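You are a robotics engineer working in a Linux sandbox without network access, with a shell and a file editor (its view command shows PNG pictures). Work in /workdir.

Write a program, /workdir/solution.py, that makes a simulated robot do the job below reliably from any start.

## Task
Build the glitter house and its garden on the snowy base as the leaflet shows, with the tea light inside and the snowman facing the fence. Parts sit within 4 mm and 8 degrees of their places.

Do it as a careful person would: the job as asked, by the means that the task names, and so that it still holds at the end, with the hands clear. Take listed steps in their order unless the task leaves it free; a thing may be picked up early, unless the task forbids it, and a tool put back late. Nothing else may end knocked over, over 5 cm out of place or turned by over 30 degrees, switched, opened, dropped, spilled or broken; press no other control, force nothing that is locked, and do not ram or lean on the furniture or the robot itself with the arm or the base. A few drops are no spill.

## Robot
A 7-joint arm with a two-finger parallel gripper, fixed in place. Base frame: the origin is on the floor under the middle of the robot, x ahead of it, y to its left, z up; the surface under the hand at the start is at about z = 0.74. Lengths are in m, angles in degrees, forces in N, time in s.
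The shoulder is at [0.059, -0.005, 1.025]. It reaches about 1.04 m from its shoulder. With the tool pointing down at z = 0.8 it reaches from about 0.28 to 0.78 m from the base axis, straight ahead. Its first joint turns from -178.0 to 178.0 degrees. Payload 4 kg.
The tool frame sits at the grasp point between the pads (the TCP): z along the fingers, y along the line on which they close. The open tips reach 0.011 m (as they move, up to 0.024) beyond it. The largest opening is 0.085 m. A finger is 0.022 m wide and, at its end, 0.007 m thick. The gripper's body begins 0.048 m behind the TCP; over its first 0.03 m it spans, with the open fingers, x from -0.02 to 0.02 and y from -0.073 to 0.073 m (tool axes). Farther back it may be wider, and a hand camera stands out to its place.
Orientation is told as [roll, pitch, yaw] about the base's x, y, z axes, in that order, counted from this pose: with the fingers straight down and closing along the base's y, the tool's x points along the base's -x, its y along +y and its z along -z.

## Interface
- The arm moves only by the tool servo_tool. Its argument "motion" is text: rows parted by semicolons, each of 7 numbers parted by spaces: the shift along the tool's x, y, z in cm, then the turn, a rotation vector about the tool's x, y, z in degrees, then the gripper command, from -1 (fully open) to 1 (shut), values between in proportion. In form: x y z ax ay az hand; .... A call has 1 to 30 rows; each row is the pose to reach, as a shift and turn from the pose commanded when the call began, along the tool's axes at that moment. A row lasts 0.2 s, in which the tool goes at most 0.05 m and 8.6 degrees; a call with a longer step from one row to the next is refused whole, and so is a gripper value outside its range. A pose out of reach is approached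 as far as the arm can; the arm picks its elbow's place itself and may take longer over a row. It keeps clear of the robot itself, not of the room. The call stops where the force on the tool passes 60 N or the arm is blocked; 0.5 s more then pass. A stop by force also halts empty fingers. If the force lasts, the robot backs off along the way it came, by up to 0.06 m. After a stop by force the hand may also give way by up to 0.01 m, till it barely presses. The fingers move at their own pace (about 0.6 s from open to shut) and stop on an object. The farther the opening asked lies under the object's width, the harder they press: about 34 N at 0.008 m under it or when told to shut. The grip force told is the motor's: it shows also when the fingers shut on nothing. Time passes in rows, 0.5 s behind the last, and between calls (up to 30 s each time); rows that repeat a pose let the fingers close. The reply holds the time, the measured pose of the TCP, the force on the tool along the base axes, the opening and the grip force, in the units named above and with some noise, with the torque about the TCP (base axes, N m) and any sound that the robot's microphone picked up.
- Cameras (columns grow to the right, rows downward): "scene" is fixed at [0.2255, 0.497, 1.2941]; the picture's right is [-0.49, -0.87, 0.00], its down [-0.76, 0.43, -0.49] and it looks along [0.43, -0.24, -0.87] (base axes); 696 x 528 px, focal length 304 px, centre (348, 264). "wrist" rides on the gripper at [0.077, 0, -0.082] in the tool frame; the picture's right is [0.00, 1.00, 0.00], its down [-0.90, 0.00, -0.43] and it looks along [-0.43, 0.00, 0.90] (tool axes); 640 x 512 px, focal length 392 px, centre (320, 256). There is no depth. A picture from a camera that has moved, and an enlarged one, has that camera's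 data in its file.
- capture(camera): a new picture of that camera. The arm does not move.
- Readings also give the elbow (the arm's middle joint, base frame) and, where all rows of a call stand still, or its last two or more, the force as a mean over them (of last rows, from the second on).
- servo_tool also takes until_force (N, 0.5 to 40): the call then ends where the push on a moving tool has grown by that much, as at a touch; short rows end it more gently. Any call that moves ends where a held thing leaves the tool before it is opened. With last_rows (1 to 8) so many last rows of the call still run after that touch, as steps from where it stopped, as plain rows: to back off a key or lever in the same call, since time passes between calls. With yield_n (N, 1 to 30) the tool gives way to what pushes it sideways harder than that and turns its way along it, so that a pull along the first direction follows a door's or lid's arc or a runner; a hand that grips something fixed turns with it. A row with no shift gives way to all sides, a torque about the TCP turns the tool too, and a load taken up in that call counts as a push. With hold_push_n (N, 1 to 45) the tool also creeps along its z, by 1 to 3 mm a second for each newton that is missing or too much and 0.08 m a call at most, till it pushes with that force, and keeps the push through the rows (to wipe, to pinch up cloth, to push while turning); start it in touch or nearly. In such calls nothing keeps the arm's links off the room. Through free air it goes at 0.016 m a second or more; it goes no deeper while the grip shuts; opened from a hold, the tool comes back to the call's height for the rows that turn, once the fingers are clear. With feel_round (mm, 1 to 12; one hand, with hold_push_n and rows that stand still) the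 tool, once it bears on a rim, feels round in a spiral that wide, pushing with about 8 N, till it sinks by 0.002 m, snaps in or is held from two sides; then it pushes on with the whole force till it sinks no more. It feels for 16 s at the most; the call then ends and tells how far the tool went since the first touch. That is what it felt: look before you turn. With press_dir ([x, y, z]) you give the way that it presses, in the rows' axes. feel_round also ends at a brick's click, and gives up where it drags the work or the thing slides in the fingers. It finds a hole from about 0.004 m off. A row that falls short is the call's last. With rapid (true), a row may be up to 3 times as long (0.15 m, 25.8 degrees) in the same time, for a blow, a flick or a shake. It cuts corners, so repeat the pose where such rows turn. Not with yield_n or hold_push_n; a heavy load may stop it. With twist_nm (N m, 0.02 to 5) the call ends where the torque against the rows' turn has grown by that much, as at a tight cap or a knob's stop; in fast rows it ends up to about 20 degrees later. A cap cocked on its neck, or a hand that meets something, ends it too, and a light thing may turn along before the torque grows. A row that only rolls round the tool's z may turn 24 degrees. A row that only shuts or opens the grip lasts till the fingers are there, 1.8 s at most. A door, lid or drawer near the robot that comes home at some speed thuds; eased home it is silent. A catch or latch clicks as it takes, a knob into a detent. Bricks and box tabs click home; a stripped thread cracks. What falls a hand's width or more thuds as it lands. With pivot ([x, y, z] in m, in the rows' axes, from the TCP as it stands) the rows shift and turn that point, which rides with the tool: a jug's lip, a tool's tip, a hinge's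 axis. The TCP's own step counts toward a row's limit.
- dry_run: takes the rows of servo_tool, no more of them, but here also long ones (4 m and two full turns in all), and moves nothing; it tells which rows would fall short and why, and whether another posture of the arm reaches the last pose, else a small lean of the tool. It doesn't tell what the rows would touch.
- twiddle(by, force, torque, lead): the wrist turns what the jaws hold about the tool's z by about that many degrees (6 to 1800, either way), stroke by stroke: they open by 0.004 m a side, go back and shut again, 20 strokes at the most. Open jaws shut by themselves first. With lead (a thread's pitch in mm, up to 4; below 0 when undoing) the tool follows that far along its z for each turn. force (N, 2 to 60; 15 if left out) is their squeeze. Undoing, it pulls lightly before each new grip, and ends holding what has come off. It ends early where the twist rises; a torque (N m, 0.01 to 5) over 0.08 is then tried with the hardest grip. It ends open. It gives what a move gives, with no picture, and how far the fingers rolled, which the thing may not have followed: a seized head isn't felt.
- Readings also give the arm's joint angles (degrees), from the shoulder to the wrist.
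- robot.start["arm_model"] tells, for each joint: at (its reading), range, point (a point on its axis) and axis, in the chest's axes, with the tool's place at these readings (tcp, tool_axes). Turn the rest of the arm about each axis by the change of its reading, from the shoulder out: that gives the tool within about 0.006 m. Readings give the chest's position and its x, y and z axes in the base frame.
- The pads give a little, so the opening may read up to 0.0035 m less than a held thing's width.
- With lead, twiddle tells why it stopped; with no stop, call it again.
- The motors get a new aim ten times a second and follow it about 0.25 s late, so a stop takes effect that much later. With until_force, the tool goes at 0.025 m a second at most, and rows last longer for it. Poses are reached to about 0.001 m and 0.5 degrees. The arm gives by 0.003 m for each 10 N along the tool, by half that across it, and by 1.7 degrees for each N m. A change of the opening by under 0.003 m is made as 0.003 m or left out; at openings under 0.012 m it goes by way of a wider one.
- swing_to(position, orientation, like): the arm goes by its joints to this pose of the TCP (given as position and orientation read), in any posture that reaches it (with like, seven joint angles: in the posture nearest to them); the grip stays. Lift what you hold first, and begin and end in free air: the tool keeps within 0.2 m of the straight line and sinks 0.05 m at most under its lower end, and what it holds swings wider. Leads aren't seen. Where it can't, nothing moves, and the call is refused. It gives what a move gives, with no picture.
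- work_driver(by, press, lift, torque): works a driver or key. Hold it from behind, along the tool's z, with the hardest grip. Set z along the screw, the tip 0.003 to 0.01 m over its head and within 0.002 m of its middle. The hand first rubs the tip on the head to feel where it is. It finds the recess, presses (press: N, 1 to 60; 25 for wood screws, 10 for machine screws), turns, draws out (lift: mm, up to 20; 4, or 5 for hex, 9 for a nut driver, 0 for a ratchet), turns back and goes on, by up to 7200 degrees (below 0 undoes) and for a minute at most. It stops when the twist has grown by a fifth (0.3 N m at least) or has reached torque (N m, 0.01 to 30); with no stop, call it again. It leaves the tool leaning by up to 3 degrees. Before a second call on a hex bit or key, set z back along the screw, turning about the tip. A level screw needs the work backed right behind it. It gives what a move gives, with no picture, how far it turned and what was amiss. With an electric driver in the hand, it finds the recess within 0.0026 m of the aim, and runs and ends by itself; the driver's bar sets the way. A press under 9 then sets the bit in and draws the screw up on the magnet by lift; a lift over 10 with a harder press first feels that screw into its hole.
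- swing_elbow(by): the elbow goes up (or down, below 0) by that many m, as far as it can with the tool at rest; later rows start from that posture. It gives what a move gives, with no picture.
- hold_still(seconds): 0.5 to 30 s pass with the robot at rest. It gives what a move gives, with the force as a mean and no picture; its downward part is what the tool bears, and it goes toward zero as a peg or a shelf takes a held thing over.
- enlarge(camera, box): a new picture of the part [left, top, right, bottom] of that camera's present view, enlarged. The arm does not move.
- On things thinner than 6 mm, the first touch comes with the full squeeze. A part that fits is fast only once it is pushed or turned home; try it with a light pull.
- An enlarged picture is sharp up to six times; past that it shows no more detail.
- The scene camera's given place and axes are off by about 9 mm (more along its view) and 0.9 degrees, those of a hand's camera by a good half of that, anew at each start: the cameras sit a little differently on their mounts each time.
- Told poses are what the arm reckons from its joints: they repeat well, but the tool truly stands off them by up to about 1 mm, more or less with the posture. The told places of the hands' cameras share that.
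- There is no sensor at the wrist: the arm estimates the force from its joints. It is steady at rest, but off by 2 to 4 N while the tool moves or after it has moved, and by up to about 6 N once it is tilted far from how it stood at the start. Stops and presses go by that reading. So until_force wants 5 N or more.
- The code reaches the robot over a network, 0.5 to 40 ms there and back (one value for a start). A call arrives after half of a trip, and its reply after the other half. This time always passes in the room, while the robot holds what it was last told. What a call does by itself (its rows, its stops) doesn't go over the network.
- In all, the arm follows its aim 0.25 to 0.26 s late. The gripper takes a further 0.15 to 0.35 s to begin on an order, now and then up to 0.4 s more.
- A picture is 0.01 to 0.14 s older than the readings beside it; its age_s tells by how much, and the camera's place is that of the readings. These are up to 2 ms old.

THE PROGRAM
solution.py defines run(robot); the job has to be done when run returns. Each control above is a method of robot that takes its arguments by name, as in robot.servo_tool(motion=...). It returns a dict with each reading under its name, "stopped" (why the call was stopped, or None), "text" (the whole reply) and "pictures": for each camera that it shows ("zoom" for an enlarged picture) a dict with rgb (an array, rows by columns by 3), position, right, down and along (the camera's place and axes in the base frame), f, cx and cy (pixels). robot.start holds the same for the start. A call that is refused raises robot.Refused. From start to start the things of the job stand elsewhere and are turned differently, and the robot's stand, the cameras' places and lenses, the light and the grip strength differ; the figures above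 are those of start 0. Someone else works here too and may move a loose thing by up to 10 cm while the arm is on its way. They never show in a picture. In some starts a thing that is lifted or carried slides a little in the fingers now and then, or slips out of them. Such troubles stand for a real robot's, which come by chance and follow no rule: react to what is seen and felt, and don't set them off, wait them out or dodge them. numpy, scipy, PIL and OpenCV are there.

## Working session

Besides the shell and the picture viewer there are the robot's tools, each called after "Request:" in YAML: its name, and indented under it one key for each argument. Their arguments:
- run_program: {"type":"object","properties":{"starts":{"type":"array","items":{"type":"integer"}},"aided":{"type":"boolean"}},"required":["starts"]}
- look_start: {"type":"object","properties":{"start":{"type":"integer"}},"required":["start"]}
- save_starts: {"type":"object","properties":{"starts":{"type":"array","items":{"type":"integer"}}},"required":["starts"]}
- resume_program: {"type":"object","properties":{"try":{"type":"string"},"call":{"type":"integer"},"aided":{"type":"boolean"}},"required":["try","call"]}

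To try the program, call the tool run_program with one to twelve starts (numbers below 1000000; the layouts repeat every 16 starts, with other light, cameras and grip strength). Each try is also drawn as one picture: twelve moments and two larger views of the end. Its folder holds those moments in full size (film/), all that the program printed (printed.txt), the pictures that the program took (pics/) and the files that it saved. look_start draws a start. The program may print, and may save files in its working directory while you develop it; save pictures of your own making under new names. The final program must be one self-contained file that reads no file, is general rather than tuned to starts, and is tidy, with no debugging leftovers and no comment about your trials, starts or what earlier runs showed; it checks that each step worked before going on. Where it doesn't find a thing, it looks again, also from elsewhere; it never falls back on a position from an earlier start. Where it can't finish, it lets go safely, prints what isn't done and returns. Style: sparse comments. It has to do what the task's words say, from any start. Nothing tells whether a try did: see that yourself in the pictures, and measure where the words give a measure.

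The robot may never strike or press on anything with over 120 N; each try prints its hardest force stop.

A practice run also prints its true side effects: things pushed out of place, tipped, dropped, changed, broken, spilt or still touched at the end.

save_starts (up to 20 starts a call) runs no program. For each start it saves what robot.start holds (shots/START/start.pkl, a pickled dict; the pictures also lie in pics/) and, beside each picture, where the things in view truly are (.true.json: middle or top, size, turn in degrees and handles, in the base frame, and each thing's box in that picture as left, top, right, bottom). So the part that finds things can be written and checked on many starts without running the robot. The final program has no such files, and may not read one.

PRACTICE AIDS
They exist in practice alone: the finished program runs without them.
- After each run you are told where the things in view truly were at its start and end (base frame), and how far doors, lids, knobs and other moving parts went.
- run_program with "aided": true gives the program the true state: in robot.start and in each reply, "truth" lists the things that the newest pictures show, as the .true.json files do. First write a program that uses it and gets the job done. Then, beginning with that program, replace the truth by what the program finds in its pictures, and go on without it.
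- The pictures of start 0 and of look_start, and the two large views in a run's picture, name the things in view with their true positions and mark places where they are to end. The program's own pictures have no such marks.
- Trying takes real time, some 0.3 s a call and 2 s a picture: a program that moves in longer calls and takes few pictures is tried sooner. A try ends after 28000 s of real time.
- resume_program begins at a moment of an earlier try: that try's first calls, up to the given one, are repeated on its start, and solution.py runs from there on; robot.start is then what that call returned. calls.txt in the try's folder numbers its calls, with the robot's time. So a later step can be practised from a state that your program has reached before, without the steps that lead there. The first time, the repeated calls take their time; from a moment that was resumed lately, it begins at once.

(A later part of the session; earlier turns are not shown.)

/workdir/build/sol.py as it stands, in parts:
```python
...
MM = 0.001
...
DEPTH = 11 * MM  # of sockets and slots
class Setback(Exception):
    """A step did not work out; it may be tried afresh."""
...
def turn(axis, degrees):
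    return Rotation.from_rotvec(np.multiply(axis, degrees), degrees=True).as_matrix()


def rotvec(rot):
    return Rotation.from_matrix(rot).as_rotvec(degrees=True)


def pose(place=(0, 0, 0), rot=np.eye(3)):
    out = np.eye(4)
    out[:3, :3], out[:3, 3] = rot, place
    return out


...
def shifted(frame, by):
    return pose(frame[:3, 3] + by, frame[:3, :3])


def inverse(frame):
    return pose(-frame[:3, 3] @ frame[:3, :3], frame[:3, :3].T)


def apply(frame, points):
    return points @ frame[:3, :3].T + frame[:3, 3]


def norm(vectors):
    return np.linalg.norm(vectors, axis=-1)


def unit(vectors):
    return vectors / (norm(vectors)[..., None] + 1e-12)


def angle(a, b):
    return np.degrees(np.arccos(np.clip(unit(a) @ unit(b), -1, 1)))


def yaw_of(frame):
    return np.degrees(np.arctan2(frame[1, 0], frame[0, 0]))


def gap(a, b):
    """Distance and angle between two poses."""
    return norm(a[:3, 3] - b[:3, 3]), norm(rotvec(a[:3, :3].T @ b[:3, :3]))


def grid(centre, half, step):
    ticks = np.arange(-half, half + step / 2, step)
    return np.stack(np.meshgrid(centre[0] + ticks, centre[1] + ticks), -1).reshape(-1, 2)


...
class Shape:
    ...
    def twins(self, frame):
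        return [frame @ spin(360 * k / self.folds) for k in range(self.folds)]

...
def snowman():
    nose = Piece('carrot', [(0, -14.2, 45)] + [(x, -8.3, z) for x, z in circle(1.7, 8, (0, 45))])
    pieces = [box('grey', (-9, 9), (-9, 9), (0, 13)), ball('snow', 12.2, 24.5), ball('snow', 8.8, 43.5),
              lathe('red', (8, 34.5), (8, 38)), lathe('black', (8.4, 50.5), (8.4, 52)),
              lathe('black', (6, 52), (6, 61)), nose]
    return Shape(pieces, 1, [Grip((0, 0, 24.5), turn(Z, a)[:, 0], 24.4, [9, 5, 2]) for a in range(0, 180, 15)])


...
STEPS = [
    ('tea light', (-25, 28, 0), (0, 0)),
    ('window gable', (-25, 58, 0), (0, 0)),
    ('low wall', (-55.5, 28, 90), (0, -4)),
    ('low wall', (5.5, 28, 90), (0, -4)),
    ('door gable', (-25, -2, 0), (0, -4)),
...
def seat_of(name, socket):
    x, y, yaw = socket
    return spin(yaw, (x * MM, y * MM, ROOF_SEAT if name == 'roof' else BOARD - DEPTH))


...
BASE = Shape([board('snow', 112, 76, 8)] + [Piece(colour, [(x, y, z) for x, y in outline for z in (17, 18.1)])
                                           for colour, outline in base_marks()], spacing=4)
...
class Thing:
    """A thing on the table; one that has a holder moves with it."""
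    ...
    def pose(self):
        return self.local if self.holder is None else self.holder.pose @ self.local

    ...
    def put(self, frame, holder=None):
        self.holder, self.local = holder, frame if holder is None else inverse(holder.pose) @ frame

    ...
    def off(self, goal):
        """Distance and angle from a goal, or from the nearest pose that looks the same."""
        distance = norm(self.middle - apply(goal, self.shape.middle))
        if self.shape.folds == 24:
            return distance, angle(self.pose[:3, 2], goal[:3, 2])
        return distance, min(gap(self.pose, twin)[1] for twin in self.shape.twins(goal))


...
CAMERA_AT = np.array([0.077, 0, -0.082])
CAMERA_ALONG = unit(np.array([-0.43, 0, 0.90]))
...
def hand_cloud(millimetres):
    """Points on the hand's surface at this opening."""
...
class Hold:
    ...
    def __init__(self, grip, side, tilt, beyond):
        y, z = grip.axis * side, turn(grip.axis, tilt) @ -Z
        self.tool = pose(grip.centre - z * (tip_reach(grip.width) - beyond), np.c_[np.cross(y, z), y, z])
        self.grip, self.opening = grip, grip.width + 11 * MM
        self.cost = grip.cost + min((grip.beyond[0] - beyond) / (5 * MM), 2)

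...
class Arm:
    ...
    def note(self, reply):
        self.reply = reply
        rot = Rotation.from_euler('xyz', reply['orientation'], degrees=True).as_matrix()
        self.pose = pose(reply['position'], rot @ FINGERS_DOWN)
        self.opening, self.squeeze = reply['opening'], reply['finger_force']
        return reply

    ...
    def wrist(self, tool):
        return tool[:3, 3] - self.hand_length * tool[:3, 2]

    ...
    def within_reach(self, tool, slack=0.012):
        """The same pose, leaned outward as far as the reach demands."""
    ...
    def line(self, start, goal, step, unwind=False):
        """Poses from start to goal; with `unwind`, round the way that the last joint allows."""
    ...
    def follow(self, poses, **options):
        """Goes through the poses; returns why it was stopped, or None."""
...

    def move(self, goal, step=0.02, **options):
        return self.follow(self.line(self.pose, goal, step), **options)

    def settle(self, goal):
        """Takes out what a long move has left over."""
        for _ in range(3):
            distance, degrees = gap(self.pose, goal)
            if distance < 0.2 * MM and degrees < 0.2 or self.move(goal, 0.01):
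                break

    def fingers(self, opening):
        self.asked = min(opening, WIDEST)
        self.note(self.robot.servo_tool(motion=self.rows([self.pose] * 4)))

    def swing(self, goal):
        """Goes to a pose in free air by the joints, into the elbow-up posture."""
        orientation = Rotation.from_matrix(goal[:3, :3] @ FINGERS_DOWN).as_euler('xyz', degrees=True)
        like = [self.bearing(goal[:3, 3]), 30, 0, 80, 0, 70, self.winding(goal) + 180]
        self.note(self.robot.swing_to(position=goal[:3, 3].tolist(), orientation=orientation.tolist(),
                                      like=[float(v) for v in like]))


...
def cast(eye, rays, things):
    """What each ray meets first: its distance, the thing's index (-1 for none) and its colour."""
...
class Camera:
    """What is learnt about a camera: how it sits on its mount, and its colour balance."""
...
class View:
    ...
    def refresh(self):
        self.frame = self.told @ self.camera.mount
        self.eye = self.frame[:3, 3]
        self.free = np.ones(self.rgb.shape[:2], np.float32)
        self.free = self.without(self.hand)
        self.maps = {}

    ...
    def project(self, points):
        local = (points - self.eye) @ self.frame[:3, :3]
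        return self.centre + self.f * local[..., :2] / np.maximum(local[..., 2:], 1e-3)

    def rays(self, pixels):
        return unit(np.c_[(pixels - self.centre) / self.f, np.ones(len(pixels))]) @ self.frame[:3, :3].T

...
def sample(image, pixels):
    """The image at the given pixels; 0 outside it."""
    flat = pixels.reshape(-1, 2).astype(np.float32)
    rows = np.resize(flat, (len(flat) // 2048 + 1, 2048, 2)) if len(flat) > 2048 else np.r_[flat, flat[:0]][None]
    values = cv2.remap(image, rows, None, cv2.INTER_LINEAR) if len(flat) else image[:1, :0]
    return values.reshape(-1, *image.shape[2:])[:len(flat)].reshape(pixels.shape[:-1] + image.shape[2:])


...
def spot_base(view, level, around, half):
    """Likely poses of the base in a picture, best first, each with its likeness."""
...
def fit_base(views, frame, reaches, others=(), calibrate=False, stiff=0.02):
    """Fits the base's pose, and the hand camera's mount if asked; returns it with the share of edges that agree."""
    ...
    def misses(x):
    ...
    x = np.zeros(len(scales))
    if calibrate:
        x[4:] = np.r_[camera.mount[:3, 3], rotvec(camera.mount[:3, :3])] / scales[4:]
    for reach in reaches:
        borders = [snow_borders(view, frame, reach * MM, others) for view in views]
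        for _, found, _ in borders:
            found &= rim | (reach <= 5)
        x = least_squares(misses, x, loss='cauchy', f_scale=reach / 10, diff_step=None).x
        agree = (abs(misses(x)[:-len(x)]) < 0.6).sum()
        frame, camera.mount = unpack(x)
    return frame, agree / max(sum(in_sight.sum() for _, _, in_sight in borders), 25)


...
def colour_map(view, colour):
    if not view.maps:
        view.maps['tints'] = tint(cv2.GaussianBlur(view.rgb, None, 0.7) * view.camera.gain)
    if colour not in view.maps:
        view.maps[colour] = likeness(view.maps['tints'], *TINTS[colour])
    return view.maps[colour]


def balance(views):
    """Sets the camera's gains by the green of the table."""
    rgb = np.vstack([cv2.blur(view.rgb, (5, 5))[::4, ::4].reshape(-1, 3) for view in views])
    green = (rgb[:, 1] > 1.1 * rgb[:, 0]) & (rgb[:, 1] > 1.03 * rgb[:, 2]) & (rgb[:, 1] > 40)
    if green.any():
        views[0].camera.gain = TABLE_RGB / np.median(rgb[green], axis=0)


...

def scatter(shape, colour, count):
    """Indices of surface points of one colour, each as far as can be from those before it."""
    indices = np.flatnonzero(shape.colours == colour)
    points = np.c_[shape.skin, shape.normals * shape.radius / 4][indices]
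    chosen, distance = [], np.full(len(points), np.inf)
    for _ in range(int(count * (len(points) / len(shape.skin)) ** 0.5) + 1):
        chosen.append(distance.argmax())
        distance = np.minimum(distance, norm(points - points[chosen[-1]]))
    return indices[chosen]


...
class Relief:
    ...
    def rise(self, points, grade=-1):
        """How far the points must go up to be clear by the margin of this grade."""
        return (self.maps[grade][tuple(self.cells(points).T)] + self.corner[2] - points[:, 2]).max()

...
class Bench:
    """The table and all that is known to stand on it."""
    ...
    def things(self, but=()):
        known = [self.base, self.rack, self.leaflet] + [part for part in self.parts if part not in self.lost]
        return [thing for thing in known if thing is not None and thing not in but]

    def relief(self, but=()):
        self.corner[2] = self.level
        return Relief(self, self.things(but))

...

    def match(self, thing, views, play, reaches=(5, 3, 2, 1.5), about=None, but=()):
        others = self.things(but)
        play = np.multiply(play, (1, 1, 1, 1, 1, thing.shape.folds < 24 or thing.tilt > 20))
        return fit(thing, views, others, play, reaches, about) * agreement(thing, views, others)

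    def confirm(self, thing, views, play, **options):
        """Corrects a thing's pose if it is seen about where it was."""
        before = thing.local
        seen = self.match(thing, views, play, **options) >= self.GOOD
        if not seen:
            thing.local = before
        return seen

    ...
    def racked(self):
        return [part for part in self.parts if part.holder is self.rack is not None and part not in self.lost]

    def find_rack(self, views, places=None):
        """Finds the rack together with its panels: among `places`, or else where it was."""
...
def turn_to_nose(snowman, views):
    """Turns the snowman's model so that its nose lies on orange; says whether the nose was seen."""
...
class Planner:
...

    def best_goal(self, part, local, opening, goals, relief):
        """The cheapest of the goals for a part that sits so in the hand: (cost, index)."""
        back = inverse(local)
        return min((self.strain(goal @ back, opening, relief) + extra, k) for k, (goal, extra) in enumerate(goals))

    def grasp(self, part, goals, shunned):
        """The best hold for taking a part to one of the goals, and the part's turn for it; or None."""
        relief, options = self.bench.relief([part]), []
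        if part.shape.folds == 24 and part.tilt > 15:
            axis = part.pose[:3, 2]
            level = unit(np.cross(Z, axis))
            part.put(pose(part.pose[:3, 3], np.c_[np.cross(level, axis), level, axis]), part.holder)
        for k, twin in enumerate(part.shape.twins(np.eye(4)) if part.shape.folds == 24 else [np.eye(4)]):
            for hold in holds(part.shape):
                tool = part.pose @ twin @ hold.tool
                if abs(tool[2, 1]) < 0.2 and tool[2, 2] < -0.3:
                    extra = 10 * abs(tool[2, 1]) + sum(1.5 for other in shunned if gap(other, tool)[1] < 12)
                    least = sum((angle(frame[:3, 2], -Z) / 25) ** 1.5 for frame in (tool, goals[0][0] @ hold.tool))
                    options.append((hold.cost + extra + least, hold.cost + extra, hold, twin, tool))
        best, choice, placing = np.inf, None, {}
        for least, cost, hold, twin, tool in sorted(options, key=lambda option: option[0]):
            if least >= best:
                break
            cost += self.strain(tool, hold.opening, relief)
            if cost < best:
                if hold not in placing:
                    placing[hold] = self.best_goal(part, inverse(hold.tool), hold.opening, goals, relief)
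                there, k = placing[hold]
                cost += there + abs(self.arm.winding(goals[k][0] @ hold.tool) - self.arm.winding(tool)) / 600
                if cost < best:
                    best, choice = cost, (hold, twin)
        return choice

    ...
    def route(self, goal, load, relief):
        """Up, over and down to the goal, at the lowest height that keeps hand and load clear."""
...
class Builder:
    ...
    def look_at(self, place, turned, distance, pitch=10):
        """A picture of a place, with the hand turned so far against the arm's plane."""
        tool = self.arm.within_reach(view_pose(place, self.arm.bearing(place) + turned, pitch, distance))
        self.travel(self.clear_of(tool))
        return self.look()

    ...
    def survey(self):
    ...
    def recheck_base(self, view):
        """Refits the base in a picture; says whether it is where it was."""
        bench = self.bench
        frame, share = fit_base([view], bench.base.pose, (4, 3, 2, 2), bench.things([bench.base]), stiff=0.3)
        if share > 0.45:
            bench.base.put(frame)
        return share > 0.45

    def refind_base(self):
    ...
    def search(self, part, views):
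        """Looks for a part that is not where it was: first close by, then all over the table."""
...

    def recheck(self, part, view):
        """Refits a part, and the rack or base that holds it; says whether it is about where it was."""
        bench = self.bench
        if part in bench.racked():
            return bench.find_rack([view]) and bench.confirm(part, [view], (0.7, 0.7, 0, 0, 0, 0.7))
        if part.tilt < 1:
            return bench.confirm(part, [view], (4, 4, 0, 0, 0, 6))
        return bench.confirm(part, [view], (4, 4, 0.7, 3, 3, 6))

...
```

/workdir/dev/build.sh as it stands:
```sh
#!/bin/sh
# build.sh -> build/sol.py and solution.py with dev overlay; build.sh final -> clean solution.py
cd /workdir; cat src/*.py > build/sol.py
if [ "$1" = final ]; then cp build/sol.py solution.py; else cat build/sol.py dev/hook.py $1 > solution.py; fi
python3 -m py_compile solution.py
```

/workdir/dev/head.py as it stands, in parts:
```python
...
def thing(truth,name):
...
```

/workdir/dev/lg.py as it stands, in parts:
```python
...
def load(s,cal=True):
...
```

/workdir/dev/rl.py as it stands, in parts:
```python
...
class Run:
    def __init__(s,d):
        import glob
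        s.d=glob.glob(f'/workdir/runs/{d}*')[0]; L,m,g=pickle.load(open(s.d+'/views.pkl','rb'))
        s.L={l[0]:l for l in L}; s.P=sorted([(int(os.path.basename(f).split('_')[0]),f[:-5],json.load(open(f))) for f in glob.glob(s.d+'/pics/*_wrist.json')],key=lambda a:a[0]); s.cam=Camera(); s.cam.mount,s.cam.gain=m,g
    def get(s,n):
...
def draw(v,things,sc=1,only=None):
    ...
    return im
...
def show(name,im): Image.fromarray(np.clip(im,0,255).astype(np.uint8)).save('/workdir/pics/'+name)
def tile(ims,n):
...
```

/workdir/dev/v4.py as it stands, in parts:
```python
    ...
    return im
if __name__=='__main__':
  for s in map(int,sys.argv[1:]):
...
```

View /workdir/start0/pics/000_scene.png

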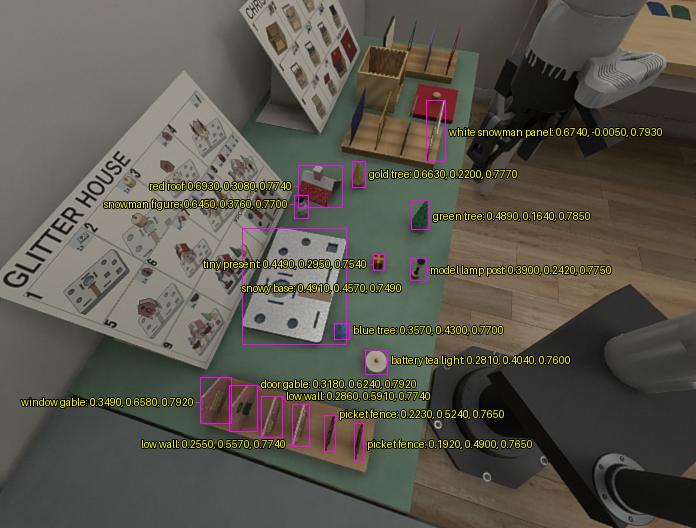

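```bash
cd /workdir; cut -c1-170 runs/007_start1/printed.txt | head -60; echo; cut -c1-170 runs/007_start24/printed.txt | head -50; sed -n 1,60p dev/e5.py | cut -c1-200
```

```text
green 0.04 27.2 24.2/24.9/1 23.2/24.3/5 22.2/24.0/7 21.2/23.7/12 up 0.0237 11.3 0.781 0
green 0.047 24.3 22.3/22.5/1 21.3/22.5/3 20.3/21.9/5 19.3/21.6/8 18.3/21.3/12 up 0.0213 11.6 0.78 1
green 0.054 21.4 18.4/19.2/2 17.4/18.9/5 16.4/18.3/8 15.4/18.0/11 up 0.018 11.1 0.779 2
gold  0.034 23.3 20.3/21.3/2 19.3/20.7/6 18.3/20.7/13 up 0.0207 12.8 0.781 0
gold  0.04 20.7 17.7/18.3/1 16.7/18.3/6 15.7/18.0/10 up 0.018 10.6 0.779 0
blue  0.029 21.0 19.0/19.2/2 18.0/19.2/3 17.0/18.9/6 16.0/18.9/13 up 0.0189 13.3 0.78 0
blue  0.035 18.2 16.2/16.5/2 15.2/16.5/3 14.2/15.9/10 up 0.0159 10.6 0.779 3

green 0.04 27.2 24.2/25.2/2 23.2/24.5/3 22.2/24.0/7 21.2/23.6/9 20.2/23.1/13 up 0.0231 12.5 0.78 0
green 0.047 24.3 21.3/22.4/1 20.3/21.9/4 19.3/21.3/8 18.3/20.7/10 up 0.0207 9.9 0.781 1
green 0.054 21.4 19.4/19.6/1 18.4/19.6/2 17.4/19.2/4 16.4/18.9/8 15.4/18.4/12 up 0.0184 11.7 0.78 2
STOP stopped in row 3: the held thing left the tool; the commanded pose is now the measured one
gold  0.034 23.3 21.3/21.6/1 20.3/22.4/1 19.3/21.3/4 18.3/20.7/10 up 0.0207 9.9 0.78 0
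gold  0.04 20.7 17.7/18.4/1 16.7/18.4/4 15.7/18.4/8 14.7/18.4/14 up 0.0184 13.9 0.78 0
STOP stopped in row 3: the held thing left the tool; the commanded pose is now the measured one
blue  0.029 21.0 18.0/21.6/3 17.0/18.9/4 16.0/18.9/10 up 0.0145 0.1 0.74 1
STOP stopped in row 1: the held thing left the tool; the commanded pose is now the measured one
blue  0.035 18.2 15.2/16.3/4 14.2/16.3/6 13.2/16.0/11 up 0.016 11.5 0.78 2
def tipz(w): return (np.sqrt(57.15**2-(w*500-5.2)**2)-32.8)/1000
def gc(w): return float(np.clip(1-w/0.0425,-1,1))
def run(robot):
    a=Arm(robot); T=list(robot.start['truth'])
    B=np.array(thing(T,'snowy base')[0]['centre']); az=azim(B); p,R=view(B,az-60,0,0.36)
    a.last=robot.swing_to(position=list(p),orientation=list(R2ori(R)),like=[az,35,0,70,0,75,120]); a.sync()
    def find(n,P,r=None):
        ts=thing((r or a.last)['truth'],n)
        return min(ts,key=lambda t:np.linalg.norm(np.array(t['centre'])-P)) if ts else None
    def rel(t):
        if t is None: return None
        R=ori2R(a.last['orientation']); d=R.T@(np.array(t['centre'])-a.last['position'])*1000
        return (*[float(v) for v in d.round(0)],t['tilt'],round((t['yaw']-a.last['orientation'][2]+180)%360-180))
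    for n,z,w in (('battery tea light',.0135,.037),('low wall',.047,.003),('picket fence',.030,.003),('red roof',.049,.016),('green tree',.047,.024),('gold tree',.04,.02),('blue tree',.034,.018),('tin
        t=thing(T,n)[0]; P=np.array(t['centre'])
        if np.hypot(P[0]-.06,P[1])>.70: continue
        az=azim(P); yaw=az-60
        if 'tree' not in n and 'tea' not in n and 'lamp' not in n:
            s=180 if w<.005 else 90; yaw=t['yaw']+s*round((az-90-t['yaw'])/s)
        a.go([*P[:2],.92],down(yaw),gc(w+.016)); r=robot.capture(camera='wrist'); t=find(n,P,r)
        if t is None: print(n,'gone'); continue
        Q=np.array(t['centre'])
        if np.linalg.norm(Q-P)>.003: print(n,'MOVED',Q-P); T=[t]+T
        if np.hypot(Q[0]-.06,Q[1])>.71 or t['tilt']>5: continue
        G=np.array([*Q[:2],.74+z+tipz(w)]); a.sync(); a.go([*Q[:2],.9]); a.sync(); a.go(G)
        t=find(n,Q)
        if np.linalg.norm(Q-t['centre'])>.003: print(n,'MOVED LATE',t['centre']-Q); a.go([*Q[:2],.92]); continue
        a.rows([(a.p,a.R,gc(w-.008))]*6); L=[rel(find(n,Q))]; op=a.last['opening'],a.last['finger_force']
        for p in (G+[0,0,.03],[*G[:2],.92],[*(B[:2]*.85),.92],[*(B[:2]*.85+[.05,0]),.92],[*G[:2],.92],G+[0,0,.015]):
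            r=a.go(p); L.append(rel(find(n,a.p)))
            if r['stopped'] or abs(r['opening']-op[0])>.003: print(r['text'][:600].replace('\n','|')); break
        robot.capture(camera='wrist')
        print(n,op,L[:1]+[(i,L[i]) for i in range(1,len(L)) if L[i] is None or L[i-1] is None or np.abs(np.array(L[i])-L[i-1]).max()>1])
        if not r['stopped']: a.go(G,step=.004,until_force=7)
        a.rows([(a.p,a.R,gc(w+.016))]*6); a.go([*a.p[:2],.92])
```

```bash
cd /workdir && cut -c1-200 runs/006_start30/printed.txt | head -70
```

```text
battery tea light (0.0359, 30.0) [(-1.0, 0.0, 17.0, 0, 55)]
low wall (0.0029, 25.6) [(-1.0, 0.0, 36.0, 0, 0), (4, (-1.0, -1.0, 41.0, 0, 0))]
STOP stopped in row 3: the force on the tool changed by as much as was asked; the commanded pose now lies on the row's line, as far along as the tool got
picket fence (0.0029, 25.9) [(1.0, -0.0, 29.0, 0, 0)]
red roof (0.0164, 23.5) [(1.0, 0.0, 38.0, 0, 0)]
green tree (0.02, 16.6) [(-1.0, 1.0, 24.0, 0, -70), (3, (-2.0, 0.0, 27.0, 0, -74))]
gold tree (0.0164, 16.8) [(0.0, 0.0, 27.0, 0, 62)]
blue tree (0.0143, 16.7) [(-1.0, 0.0, 27.0, 1, 137)]
tiny present (0.02, 30.7) [(-0.0, 0.0, 24.0, 0, 180), (3, (-1.0, -0.0, 25.0, 0, 180))]
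snowman figure (0.0229, 26.8) [(-0.0, -0.0, 12.0, 0, 90)]
model lamp post (0.0151, 20.8) [(1.0, -0.0, 42.0, 1, 178)]
```

```bash
cd /workdir && python3 - <<'E'
import re
def sub(f,a,b,cnt=1):
    s=open(f).read(); assert a in s,(f,a); open(f,'w').write(s.replace(a,b,cnt))
# --- matching: area score
sub('src/d_match.py','''def scatter(shape''','''def explained(thing, view, others):
    """The area of the picture that has the colours the thing would give it, less a toll on the rest."""
    pixels = grid(view.project(thing.middle) // 3 * 3, 180, 3)
    pixels = pixels[(abs(pixels - view.centre) < view.centre).all(1)]
    scene = [thing] + [other for other in others if other is not thing] + view.hand
    _, owner, colours = cast(view.eye, view.rays(pixels), scene)
    return sum((sample(colour_map(view, colour), pixels[(owner == 0) & (colours == colour)]) - 0.2).sum()
               for colour in set(colours[owner == 0]))


def scatter(shape''')
# --- base: tolerance by distance
sub('src/c_eyes.py','''        agree = (abs(misses(x)[:-len(x)]) < 0.6).sum()
''','''        pixel = np.mean([norm(view.eye - frame[:3, 3]) / view.f / MM for view in views])
        agree = (abs(misses(x)[:-len(x)]) < 0.3 + 0.7 * pixel).sum()
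''')
# --- arm
sub('src/b_arm.py','''        self.grip, self.opening = grip, grip.width + 11 * MM
''','''        self.grip, self.tilt, self.opening = grip, tilt, grip.width + 11 * MM
''')
sub('src/b_arm.py','''    def settle(self, goal):
        """Takes out what a long move has left over."""
        for _ in range(3):
            distance, degrees = gap(self.pose, goal)
            if distance < 0.2 * MM and degrees < 0.2 or self.move(goal, 0.01):
                break

''','')
sub('src/b_arm.py','''    def move(self, goal, step=0.02, **options):
        return self.follow(self.line(self.pose, goal, step), **options)

''','')
sub('src/b_arm.py','''    def swing(self, goal):''','''    def raise_elbow(self):
        """Brings the elbow back up if it has wandered to the side."""
        reach = unit(self.wrist(self.pose) - self.shoulder)
        if abs((self.reply['elbow'] - self.shoulder) @ unit(np.cross(reach, Z))) > 0.1:
            self.note(self.robot.swing_elbow(by=0.3))

    def swing(self, goal):''')
sub('src/e_bench.py','''    def confirm(self, thing, views, play, **options):
        """Corrects a thing's pose if it is seen about where it was."""
        before = thing.local
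        seen = self.match(thing, views, play, **options) >= self.GOOD''','''    def confirm(self, thing, views, play, least=GOOD):
        """Corrects a thing's pose if it is seen about where it was."""
        before = thing.local
        seen = self.match(thing, views, play) >= least''')
sub('src/e_bench.py','''reaches=(5, 3, 2, 1.5), about=None, but=()):''','''reaches=(5, 3, 2, 1.5), but=()):''')
sub('src/e_bench.py','''fit(thing, views, others, play, reaches, about) *''','''fit(thing, views, others, play, reaches) *''')
s=open('src/g_job.py').read()
i=s.index('    def recheck(self, part, view):'); j=s.index('def run(robot):')
s=s[:i]+'''    def recheck(self, part, view, least):
        """Refits a part, and the rack that holds it; says whether it is about where it was."""
        bench = self.bench
        if part in bench.racked():
            return bench.find_rack([view]) and bench.confirm(part, [view], (0.7, 0.7, 0, 0, 0, 0.7), least)
        return bench.confirm(part, [view], (4, 4, 0, 0, 0, 6) if part.tilt < 1 else (4, 4, 0.7, 3, 3, 6), least)

    # ---- moving

    def points(self):
        hand = hand_cloud(round(max(self.arm.opening, self.arm.asked) / MM))
        return hand if self.load is None else np.vstack([hand, apply(self.load.local, self.load.shape.cloud)])

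    def clear_of(self, tool):
        """The pose raised as far as needed to be well clear of everything."""
        return shifted(tool, max(self.bench.relief([self.load]).rise(apply(tool, self.points())) + MM, 0) * Z)

    def lose(self):
        part, self.load = self.load, None
        part.put(part.pose)
        self.bench.lost.add(part)
        raise Setback('it slipped out of the fingers')

    def go(self, poses, **options):
        """Follows poses; a stop is a setback unless it was asked for."""
        arm = self.arm
        stopped = arm.follow(poses, **options)
        if self.load is not None:
            shut = arm.squeeze < 1.5 if self.load.shape.soft else arm.opening < arm.asked + MM
            if shut or 'left the tool' in (stopped or ''):
                self.lose()
        if stopped and 'until_force' not in options:
            raise Setback(stopped)
        return stopped

    def travel(self, goal):
        self.go(self.planner.route(goal, self.load, self.bench.relief([self.load])))
        self.arm.raise_elbow()

    def feel(self, goal, step=6 * MM, force=8):
        """Moves slowly to a pose; says whether something stopped the hand short of it."""
        stopped = self.go(self.arm.line(self.arm.pose, goal, step), until_force=force)
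        return bool(stopped) and gap(self.arm.pose, goal)[0] > 1.5 * MM

    def lift(self, by):
        self.go(self.arm.line(self.arm.pose, shifted(self.arm.pose, by * Z), 4 * MM))

    def settle(self, goal):
        """Takes out what a longer move has left over."""
        for _ in range(3):
            distance, degrees = gap(self.arm.pose, goal)
            if distance < 0.25 * MM and degrees < 0.25 or self.feel(goal):
                break

    # ---- picking

    def approach(self, part, goals, shunned):
        """Brings the open hand over the part and makes sure of its pose; returns the hold and the part's turn."""
        least = Bench.GOOD
        for _ in range(5):
            choice = self.planner.grasp(part, goals, shunned)
            if choice is None:
                return None
            hold, twin = choice
            before = part.pose
            self.arm.asked = hold.opening
            self.travel(self.clear_of(before @ twin @ hold.tool))
            view = self.look()
            if not self.recheck(part, view, least):
                self.search(part, [view])
                least *= 0.7
            elif part.name == 'snowman' and part.tilt < 20:
                self.find_face(part, [view])
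            distance, degrees = gap(before, part.pose)
            if distance < 4 * MM and degrees < 7 and gap(self.arm.pose, view.hand[0].pose)[0] < MM:
                return choice
        raise Setback('it does not stay put')

    def find_face(self, snowman, views):
        for turned in (-90, -210, -330, None):
            before = snowman.pose
            if turn_to_nose(snowman, views):
                self.bench.confirm(snowman, views, (1, 1, 0, 0, 0, 5), 0.2)
                if gap(before, snowman.pose)[1] < 7:
                    snowman.put(before)
                return
            if turned is not None:
                views.append(self.look_at(snowman.middle, turned, 0.2, 18))
        raise Setback('its nose was not seen')

    def close_on(self, part, hold):
        """Closes the fingers: firmly on rigid parts, by feel on the trees."""
        arm, width = self.arm, hold.grip.width
        if not part.shape.soft:
            arm.fingers(max(width - 5 * MM, 0))
            return arm.squeeze > 8 and arm.asked + MM < arm.opening < width + 2.5 * MM
        asked = width + (4.5 * np.sin(np.radians(abs(hold.tilt))) - 1.7) * MM
        for _ in range(6):
            arm.fingers(asked)
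            if arm.squeeze > 5.5:
                return True
            step = np.clip((8 - arm.squeeze) / 4, 0.7, 1.6) * MM
            arm.fingers(asked + 5 * MM)
            asked -= step
        return False

    def pick(self, part, hold, twin):
        arm = self.arm
        tool = part.pose @ twin @ hold.tool
        self.settle(pose(np.r_[tool[:2, 3], arm.pose[2, 3]], tool[:3, :3]))
        if self.feel(tool):
            raise Setback('the fingers met something on the way down')
        if not self.bench.confirm(part, [self.look()], (2, 2, 0, 0, 0, 1), 0.22):
            raise Setback('it is not between the fingers')
        tool = part.pose @ twin @ hold.tool
        self.settle(tool)
        if not self.close_on(part, hold):
            raise Setback('the fingers did not get hold of it')
        along = apply(inverse(arm.pose), tool[:3, 3]) * (1, 0, 1)
        part.holder, part.local = arm, pose(along) @ inverse(hold.tool)
        self.load, self.hold = part, hold
        self.lift(0.016)

    # ---- placing

    def measure_load(self, view, doubt=False):
        """Finds how the part sits in the fingers, in case it has slid or turned."""
        part, y = self.load, self.arm.pose[:3, 1]
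        others, across = self.bench.things([part]), unit(np.cross(y, Z))
        pads = apply(self.arm.pose, apply(inverse(self.hold.tool), self.hold.grip.centre))
        about, start = pose(pads, np.c_[across, y, np.cross(across, y)]), part.pose
        swing, roll = 0.4 if part.shape.panel and not doubt else 3, 4 if part.name == 'snowman' else 0.5

        def trial(down, swung):
            part.put(shifted(about, -down * MM * Z) @ pose(rot=turn(Y, swung)) @ inverse(about) @ start, self.arm)
            share = fit(part, [view], others, (0.5, 0.3, 3, roll, swing, roll), (7, 4, 3, 2, 1.5), about)
            return share, explained(part, view, others), part.local

        share, area, local = trial(0, 0)
        if share < 0.55 or doubt:
            trials = [trial(down, swung) for down in (0, 8) for swung in (0, -12, 12, -30, 30, -55, 55)]
            best = max(trials, key=lambda result: result[0] * result[1])
            if best[0] > max(share, 0.5) and best[1] > 1.15 * area:
                share, area, local = best
        part.local = local
        if share < 0.3:
            part.put(start, self.arm)

    def put_in(self, make_goals, side):
        """Carries the part to the best of its goals and lowers it in by feel."""
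        arm, part, bench = self.arm, self.load, self.bench
        cost, k = self.planner.best_goal(part.local, self.hold.opening - 3 * MM, make_goals(), bench.relief([part]))
        if cost == np.inf:
            raise Setback('there is no room for the hand')

        def tool(height, aside=0):
            return shifted(make_goals()[k][0] @ inverse(part.local), height * Z + aside)

        def look(doubt=False):
            view = self.look()
            self.measure_load(view, doubt)
            return self.recheck_base(view)

        for _ in range(4):
            self.travel(self.clear_of(tool(DEPTH + 0.012, side)))
            if not look():
                self.refind_base()
            elif gap(arm.pose, tool(0))[1] < 8 and norm((arm.pose - tool(0, side))[:2, 3]) < 8 * MM:
                break
        if arm.pose[2, 3] > tool(DEPTH + 0.022)[2, 3]:
            self.settle(tool(arm.pose[2, 3] - tool(0)[2, 3], side))
            if self.feel(tool(DEPTH + 0.008, side)):
                self.lift(0.008)
            look()
        for along, across in ((0, 0), (0, 0), (2, 0), (-2, 0), (4, 0), (-4, 0), (0, 1.5), (0, -1.5)):
            aside = (np.cross(arm.pose[:3, 1], Z) * along + arm.pose[:3, 1] * across) * MM
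            self.settle(tool(DEPTH + 3 * MM, aside))
            self.feel(tool(-0.7 * MM, aside), 1.5 * MM, 6 if part.shape.soft else 8)
            look()
            if arm.pose[2, 3] < tool(4.5 * MM)[2, 3]:
                return make_goals()[k][0]
            self.lift(tool(DEPTH + 6 * MM)[2, 3] - arm.pose[2, 3])
            look(doubt=True)
        raise Setback('it does not go in')

    def let_go(self):
        part, self.load = self.load, None
        part.put(part.pose)
        self.arm.fingers(self.hold.opening - 3 * MM)
        self.go(self.arm.line(self.arm.pose, self.arm.within_reach(self.clear_of(self.arm.pose), 0.008), 0.012))

    def sits(self, part, seat, views):
        """Whether the pictures show the part in its seat."""
        bench, goal = self.bench, self.bench.base.pose @ seat
        if not bench.confirm(part, views, (1.5, 1.5, 4, 3, 3, 3), 0.3):
            return False
        distance, degrees = part.off(goal)
        if distance > 3 * MM or degrees > 6:
            return False
        part.put(min(part.shape.twins(goal), key=lambda twin: gap(twin, part.pose)[1]), bench.base)
        return True

    def install(self, part, seat, side, shunned):
        """Takes one part to its seat, by way of a stopover if no hold serves both ends."""
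        bench = self.bench
        if part in bench.lost:
            self.search(part, [])

        def seats():
            return [(twin, 0) for twin in part.shape.twins(bench.base.pose @ seat)]

        make_goals = seats
        choice = self.approach(part, seats(), shunned)
        if choice is None:
            stopovers, side = self.planner.stopovers(part), (0, 0)
            choice = stopovers and self.approach(part, stopovers, shunned)
            make_goals = stopovers.copy
        if not choice:
            raise Setback('the hand has no room or reach to take it')
        hold, twin = choice
        shunned.append(part.pose @ twin @ hold.tool)
        self.pick(part, hold, twin)
        goal = self.put_in(make_goals, bench.base.pose[:3, :2] @ side * MM)
        self.let_go()
        part.put(goal)
        if make_goals is not seats:
            return False
        views = [self.look()]
        self.recheck_base(views[0])
        winding = self.arm.winding(self.arm.pose)
        views.append(self.look_at(part.middle, winding + (60 if winding < -180 else -60), 0.19, 0))
        return self.sits(part, seat, views)

    def put_down(self):
        """Frees the hand after a setback."""
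        if self.load is not None:
            goals = self.planner.stopovers(self.load)
            try:
                self.put_in(goals.copy, np.zeros(3))
            except Setback:
                pass
        if self.load is not None:
            self.let_go()
        else:
            self.arm.fingers(max(self.arm.opening + 8 * MM, self.arm.asked))

    def build(self):
        self.survey()
        undone = []
        for part, (name, socket, side) in zip(self.bench.parts, STEPS):
            shunned = []
            for _ in range(4):
                try:
                    if self.install(part, seat_of(name, socket), side, shunned):
                        break
                except Setback as setback:
                    print(f'{name}: {setback}')
                    self.put_down()
            else:
                undone.append(name)
        self.travel(shifted(self.arm.pose, 0.1 * Z))
        return undone


'''+s[j:]
open('src/g_job.py','w').write(s)
sub('src/f_plan.py','def best_goal(self, part, local,','def best_goal(self, local,')
sub('src/f_plan.py','self.best_goal(part, inverse','self.best_goal(inverse')
E
cat > dev/hook.py <<'E'


# ======== development overlay (not part of the final program)
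import time as _time, pickle as _pickle
_NAMES={'battery tea light':'tea light','picket fence':'fence','snowman figure':'snowman','model lamp post':'lamp post','tiny present':'present','red roof':'roof','snowy base':'base','wall stand':'rack'}
_LOG=open('dev.txt','w'); _VIEWS=[]; _CALLS=[]
def _p(*a): print(*a,file=_LOG,flush=True)
def _f(v,n=1): return '['+' '.join(f'{x:.{n}f}' for x in np.ravel(v))+']'
class _Robot:
    def __init__(s,r): s.r=r; s.start=r.start; s.Refused=r.Refused; s.n=0; s.truth=r.start.get('truth',[]); s.t=0
    def __getattr__(s,k):
        f=getattr(s.r,k)
        def g(**a):
            s.n+=1; o=f(**a); s.truth=o.get('truth',s.truth); s.t=o.get('time',s.t)
            _CALLS.append((s.n,k,{x:o.get(x) for x in ('time','position','orientation','contact_force','opening','finger_force','joint angles','elbow','stopped')},o.get('truth'),o['text'][:300] if k=='swing_elbow' else ''))
            if o.get('stopped'): _p(f'      #{s.n} {"touch" if "as much as" in o["stopped"] else "STOP "+o["stopped"][:70]} F',_f(o.get('contact_force',0)))
            if 'sound' in o and o['sound']: _p(f'      #{s.n} sound',o['sound'])
            return o
        return g
def _err(b,t):
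    c=[u for u in b.robot.truth if _NAMES.get(u['name'],u['name'])==t.name]
    if not c or t.local is None: return '-'
    m=apply(t.pose,t.shape.middle*(0,0,1)); u=min(c,key=lambda u:norm(u['centre']-m))
    k=360/t.shape.folds
    return _f((m-u['centre'])*1000)+f" yaw {0 if k==15 else (yaw_of(t.pose)-u['yaw']+k/2)%k-k/2:.1f} tilt {t.tilt:.1f}/{u.get('tilt')}"
def _wrap(cls,name,after):
    f=getattr(cls,name)
    def g(self,*a,**k):
        t=_time.process_time()
        try: o=f(self,*a,**k)
        except Setback as e: _p(f'   !{name}: {e}'); raise
        after(self,o,_time.process_time()-t,*a); return o
    setattr(cls,name,g)
_B=[]
def _look(s,o,t): _VIEWS.append((s.robot.n,o.hand[0].pose,s.arm.opening,[(x.name,x.pose) for x in s.bench.things()] if s.bench else [],s.robot.truth,s.load and (s.load.name,s.load.local)))
_wrap(Builder,'look',_look)
_wrap(Builder,'survey',lambda s,o,t:_p(f'survey #{s.robot.n} {t:.0f}s mount',_f(s.camera.mount[:3,3]*1000),'lost',[p.name for p in s.bench.lost],'leaflet',s.bench.leaflet is not None))
_wrap(Builder,'calibrate',lambda s,o,t,*a:_p(f'calib {o:.2f}',_err(s,s.bench.base)))
_wrap(Builder,'approach',lambda s,o,t,part,*a:_p(f'{part.name} #{s.robot.n} t={s.robot.t:.0f} q {_Q[0]:.2f}',o and f'lean {angle((part.pose@o[1]@o[0].tool)[:3,2],-Z):.0f} wind {s.arm.winding(s.arm.pose):.0f} grip {_f(o[0].grip.centre*1000,0)} cost {o[0].cost:.1f}',_err(s,part)))
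_wrap(Builder,'close_on',lambda s,o,t,part,h:_p(f'   close {o} q {_Q[0]:.2f} {s.arm.asked*1000:.1f}/{s.arm.opening*1000:.1f}/{h.grip.width*1000:.1f} {s.arm.squeeze}N',_err(s,part)))
_wrap(Builder,'recheck_base',lambda s,o,t,*a:o or _p(f'   base? #{s.robot.n}',o,_err(s,s.bench.base)))
_wrap(Builder,'sits',lambda s,o,t,part,*a:_p(f'   sits {o} q {_Q[0]:.2f}',_err(s,part)))
_wrap(Builder,'search',lambda s,o,t,part,*a:_p(f'   search #{s.robot.n} cpu {t:.0f} q {_Q[0]:.2f}',_err(s,part)))
_wrap(Builder,'put_in',lambda s,o,t,*a:_p(f'   in #{s.robot.n} off %.1f %.1f'%tuple(np.multiply(s.load.off(o),(1000,1)))))
_Q=[0]
_wrap(Bench,'match',lambda s,o,t,*a:_Q.__setitem__(0,o))
_wrap(Bench,'confirm',lambda s,o,t,th,*a:o or _p(f'   confirm fails {th.name} {_Q[0]:.2f}'))
_fit=fit; _S=[]
def fit(*a,**k): o=_fit(*a,**k); _S.append(o); return o
_ml=Builder.measure_load
def _measure(s,view,*a,**k):
    b=s.load.pose; _S.clear(); _ml(s,view,*a,**k); y=s.arm.pose[:3,1]; R=np.c_[unit(np.cross(y,Z)),y,Z]
    _p(f'   load #{s.robot.n} s {_S[0]:.2f}/{max(_S):.2f} moved',_f((s.load.pose[:3,3]-b[:3,3])@R*1000),_f(rotvec(s.load.pose[:3,:3]@b[:3,:3].T)@R),'err',_err(s,s.load))
Builder.measure_load=_measure
_run=run
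def run(robot):
    r=_Robot(robot); t=_time.time(); i=Builder.__init__
    def init(s,x): i(s,x); _B.append(s)
    Builder.__init__=init
    try: _run(r)
    finally:
        _p(f'end #{r.n} sim {r.t:.0f}s real {_time.time()-t:.0f}s cpu {_time.process_time():.0f}s')
        b=_B[0]; _pickle.dump((_VIEWS,b.camera.mount,b.camera.gain),open('views.pkl','wb')); _pickle.dump(_CALLS,open('calls.pkl','wb'))
E
dev/build.sh && python3 -m pyflakes build/sol.py 2>/dev/null; grep -n 'arm.move\|arm.settle\|self.shift' build/sol.py
```

```text
(no output)
```

```bash
cd /workdir && grep -c 'def feel\|def explained\|def raise_elbow' solution.py && python3 -c "import sys; sys.path.insert(0,'build'); import sol; print('ok')"
```

```text
3
ok
```

Request:
run_program:
  starts: [17,24,30,3,5,9,15,2]
  aided: true

```text
start 17: the simulator could not run this start; take another

start 24: the simulator could not run this start; take another

start 30: the simulator could not run this start; take another

start 3: the simulator could not run this start; take another

start 5: the simulator could not run this start; take another

start 9: the simulator could not run this start; take another

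start 15: the simulator could not run this start; take another

start 2: the simulator could not run this start; take another
```

```bash
cd /workdir && ls -la runs | tail -12; ls runs/010* 2>/dev/null | head -30; tail -5 runs/010*/dev.txt 2>/dev/null | cut -c1-160; python3 -m py_compile solution.py && echo compiles; df -h /workdir | tail -1; free -m
```

```text
drwxr-xr-x  4 agent agent 4096 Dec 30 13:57 008_start3
drwxr-xr-x  4 agent agent 4096 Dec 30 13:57 008_start5
drwxr-xr-x  4 agent agent 4096 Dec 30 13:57 008_start9
drwxr-xr-x  4 agent agent 4096 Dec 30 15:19 009_start10
drwxr-xr-x  4 agent agent 4096 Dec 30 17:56 010_start15
drwxr-xr-x  4 agent agent 4096 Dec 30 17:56 010_start17
drwxr-xr-x  4 agent agent 4096 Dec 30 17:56 010_start2
drwxr-xr-x  4 agent agent 4096 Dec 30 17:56 010_start24
drwxr-xr-x  4 agent agent 4096 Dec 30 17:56 010_start3
drwxr-xr-x  4 agent agent 4096 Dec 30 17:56 010_start30
drwxr-xr-x  4 agent agent 4096 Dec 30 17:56 010_start5
drwxr-xr-x  4 agent agent 4096 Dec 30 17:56 010_start9
runs/010_start15:
dev.txt
pics
printed.txt
solution.py

runs/010_start17:
dev.txt
pics
printed.txt
solution.py

runs/010_start2:
dev.txt
pics
printed.txt
solution.py

runs/010_start24:
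dev.txt
pics
printed.txt
solution.py

runs/010_start3:
dev.txt
pics
printed.txt
solution.py

compiles
/dev/vda        252G  1.9G   80G   3% /
               total        used        free      shared  buff/cache   available
Mem:            3984         282        3791          13          68        3702
Swap:              0           0           0
```

```bash
cd /workdir && for d in runs/010*; do echo "== $d $(ls $d/pics | wc -l) $(stat -c %y $d/dev.txt | cut -c12-19)"; tail -n 4 $d/dev.txt | cut -c1-160; tail -n 5 $d/printed.txt | cut -c1-200; done
```

```text
== runs/010_start15 22 17:57:04
calib 0.92 [-1.7 0.9 3.8] yaw -0.0 tilt 0.0/0
calib 0.94 [-0.7 -0.6 0.4] yaw -0.2 tilt 0.0/0
== runs/010_start17 22 17:56:50
calib 0.98 [1.0 0.3 0.2] yaw -0.5 tilt 0.0/0
calib 0.98 [0.2 1.3 0.4] yaw -0.4 tilt 0.0/0
== runs/010_start2 22 17:56:52
calib 0.95 [-7.6 7.7 -61.7] yaw 1.4 tilt 0.0/0
calib 0.54 [-6.6 6.7 -54.3] yaw 1.2 tilt 0.0/0
== runs/010_start24 22 17:57:04
calib 0.98 [1.4 -0.7 -0.3] yaw 0.3 tilt 0.0/0
calib 0.97 [0.8 -0.4 1.3] yaw 0.4 tilt 0.0/0
== runs/010_start3 22 17:57:02
calib 0.95 [-1.7 0.6 -21.9] yaw 0.5 tilt 0.0/0
calib 0.93 [0.1 -1.2 0.4] yaw 0.2 tilt 0.0/0
== runs/010_start30 22 17:57:01
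calib 0.83 [-0.3 -0.8 -0.1] yaw -0.1 tilt 0.0/0
calib 0.82 [0.9 0.1 0.6] yaw -0.0 tilt 0.0/0
== runs/010_start5 22 17:56:53
calib 0.92 [1.4 -0.7 6.5] yaw -0.4 tilt 0.0/0
calib 0.93 [-0.5 0.8 0.2] yaw -0.2 tilt 0.0/0
== runs/010_start9 22 17:56:48
calib 0.95 [-2.0 1.1 -10.8] yaw 0.0 tilt 0.0/0
calib 0.94 [-1.1 0.4 1.1] yaw -0.0 tilt 0.0/0
```

```bash
cd /workdir && cat > dev/s1.py <<'E'
from rl import *
import glob,resource
CAM=pose(CAMERA_AT,np.c_[Y,np.cross(CAMERA_ALONG,Y),CAMERA_ALONG])
def pics(d,cam,n=9):
    out=[]
    for f in sorted(glob.glob(d+'/pics/*_wrist.json'),key=lambda f:int(os.path.basename(f).split('_')[0]))[1:n+1]:
        p=json.load(open(f)); p['rgb']=np.array(Image.open(f[:-5]+'.png').convert('RGB'))
        told=pose(p['position'],Rotation.from_matrix(np.c_[p['right'],p['down'],p['along']]).as_matrix())
        out.append(View(p,cam,told@inverse(CAM),.085))
    return out
def truth(s):
    T=json.load(open(glob.glob(f'/workdir/shots/{s%16}/pics/*scene.true.json')[0])); return T if isinstance(T,list) else T.get('things',T)
if __name__=='__main__':
  for s in map(int,sys.argv[1:]):
    cam=Camera(); V=pics(f'/workdir/runs/010_start{s}',cam); b=[t for t in truth(s) if t['name']=='snowy base'][0]
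    def rep(tag,f,q): print(s,tag,round(q,2),(f[:3,3]-(*b['centre'][:2],.74))*1000,cam.mount[:3,3]*1000,rotvec(cam.mount[:3,:3]),round(time.process_time()))
    f,l=spot_base(V[0],.74,b['centre'],.2)[0]
    f,q=fit_base(V[:1],f,(9,7,5,4,3),calibrate=True,stiff=.3); rep('first',f,q)
    balance(V[:6]); f,q=fit_base(V[:6],f,(9,7,5,4,3,2),calibrate=True); rep('sweep',f,q)
    f,q=fit_base(V,f,(5,4,3,2,2),calibrate=True); rep('all',f,q)
    if len(sys.argv)==2:
        for v in V: v.refresh()
        show('a.png',cv2.resize(tile([draw(v,[Thing('base',BASE,f)]) for v in V],3),None,fx=.7,fy=.7,interpolation=cv2.INTER_AREA))
E
cd dev && python3 s1.py 2
```

```text
2 first 0.94 [ 2.1  1.7 -2.6] [ 1.8  0.5 -0.3] [ 0.2 -0.3  0. ] 1
2 sweep 0.95 [ -7.6   7.6 -61.2] [  8.6 -19.4  55. ] [ 0.3  0.  -0.8] 2
2 all 0.95 [0.1 0.3 0.6] [ 1.2 -0.4 -3.9] [ 0.2 -0.3  0.2] 4
```

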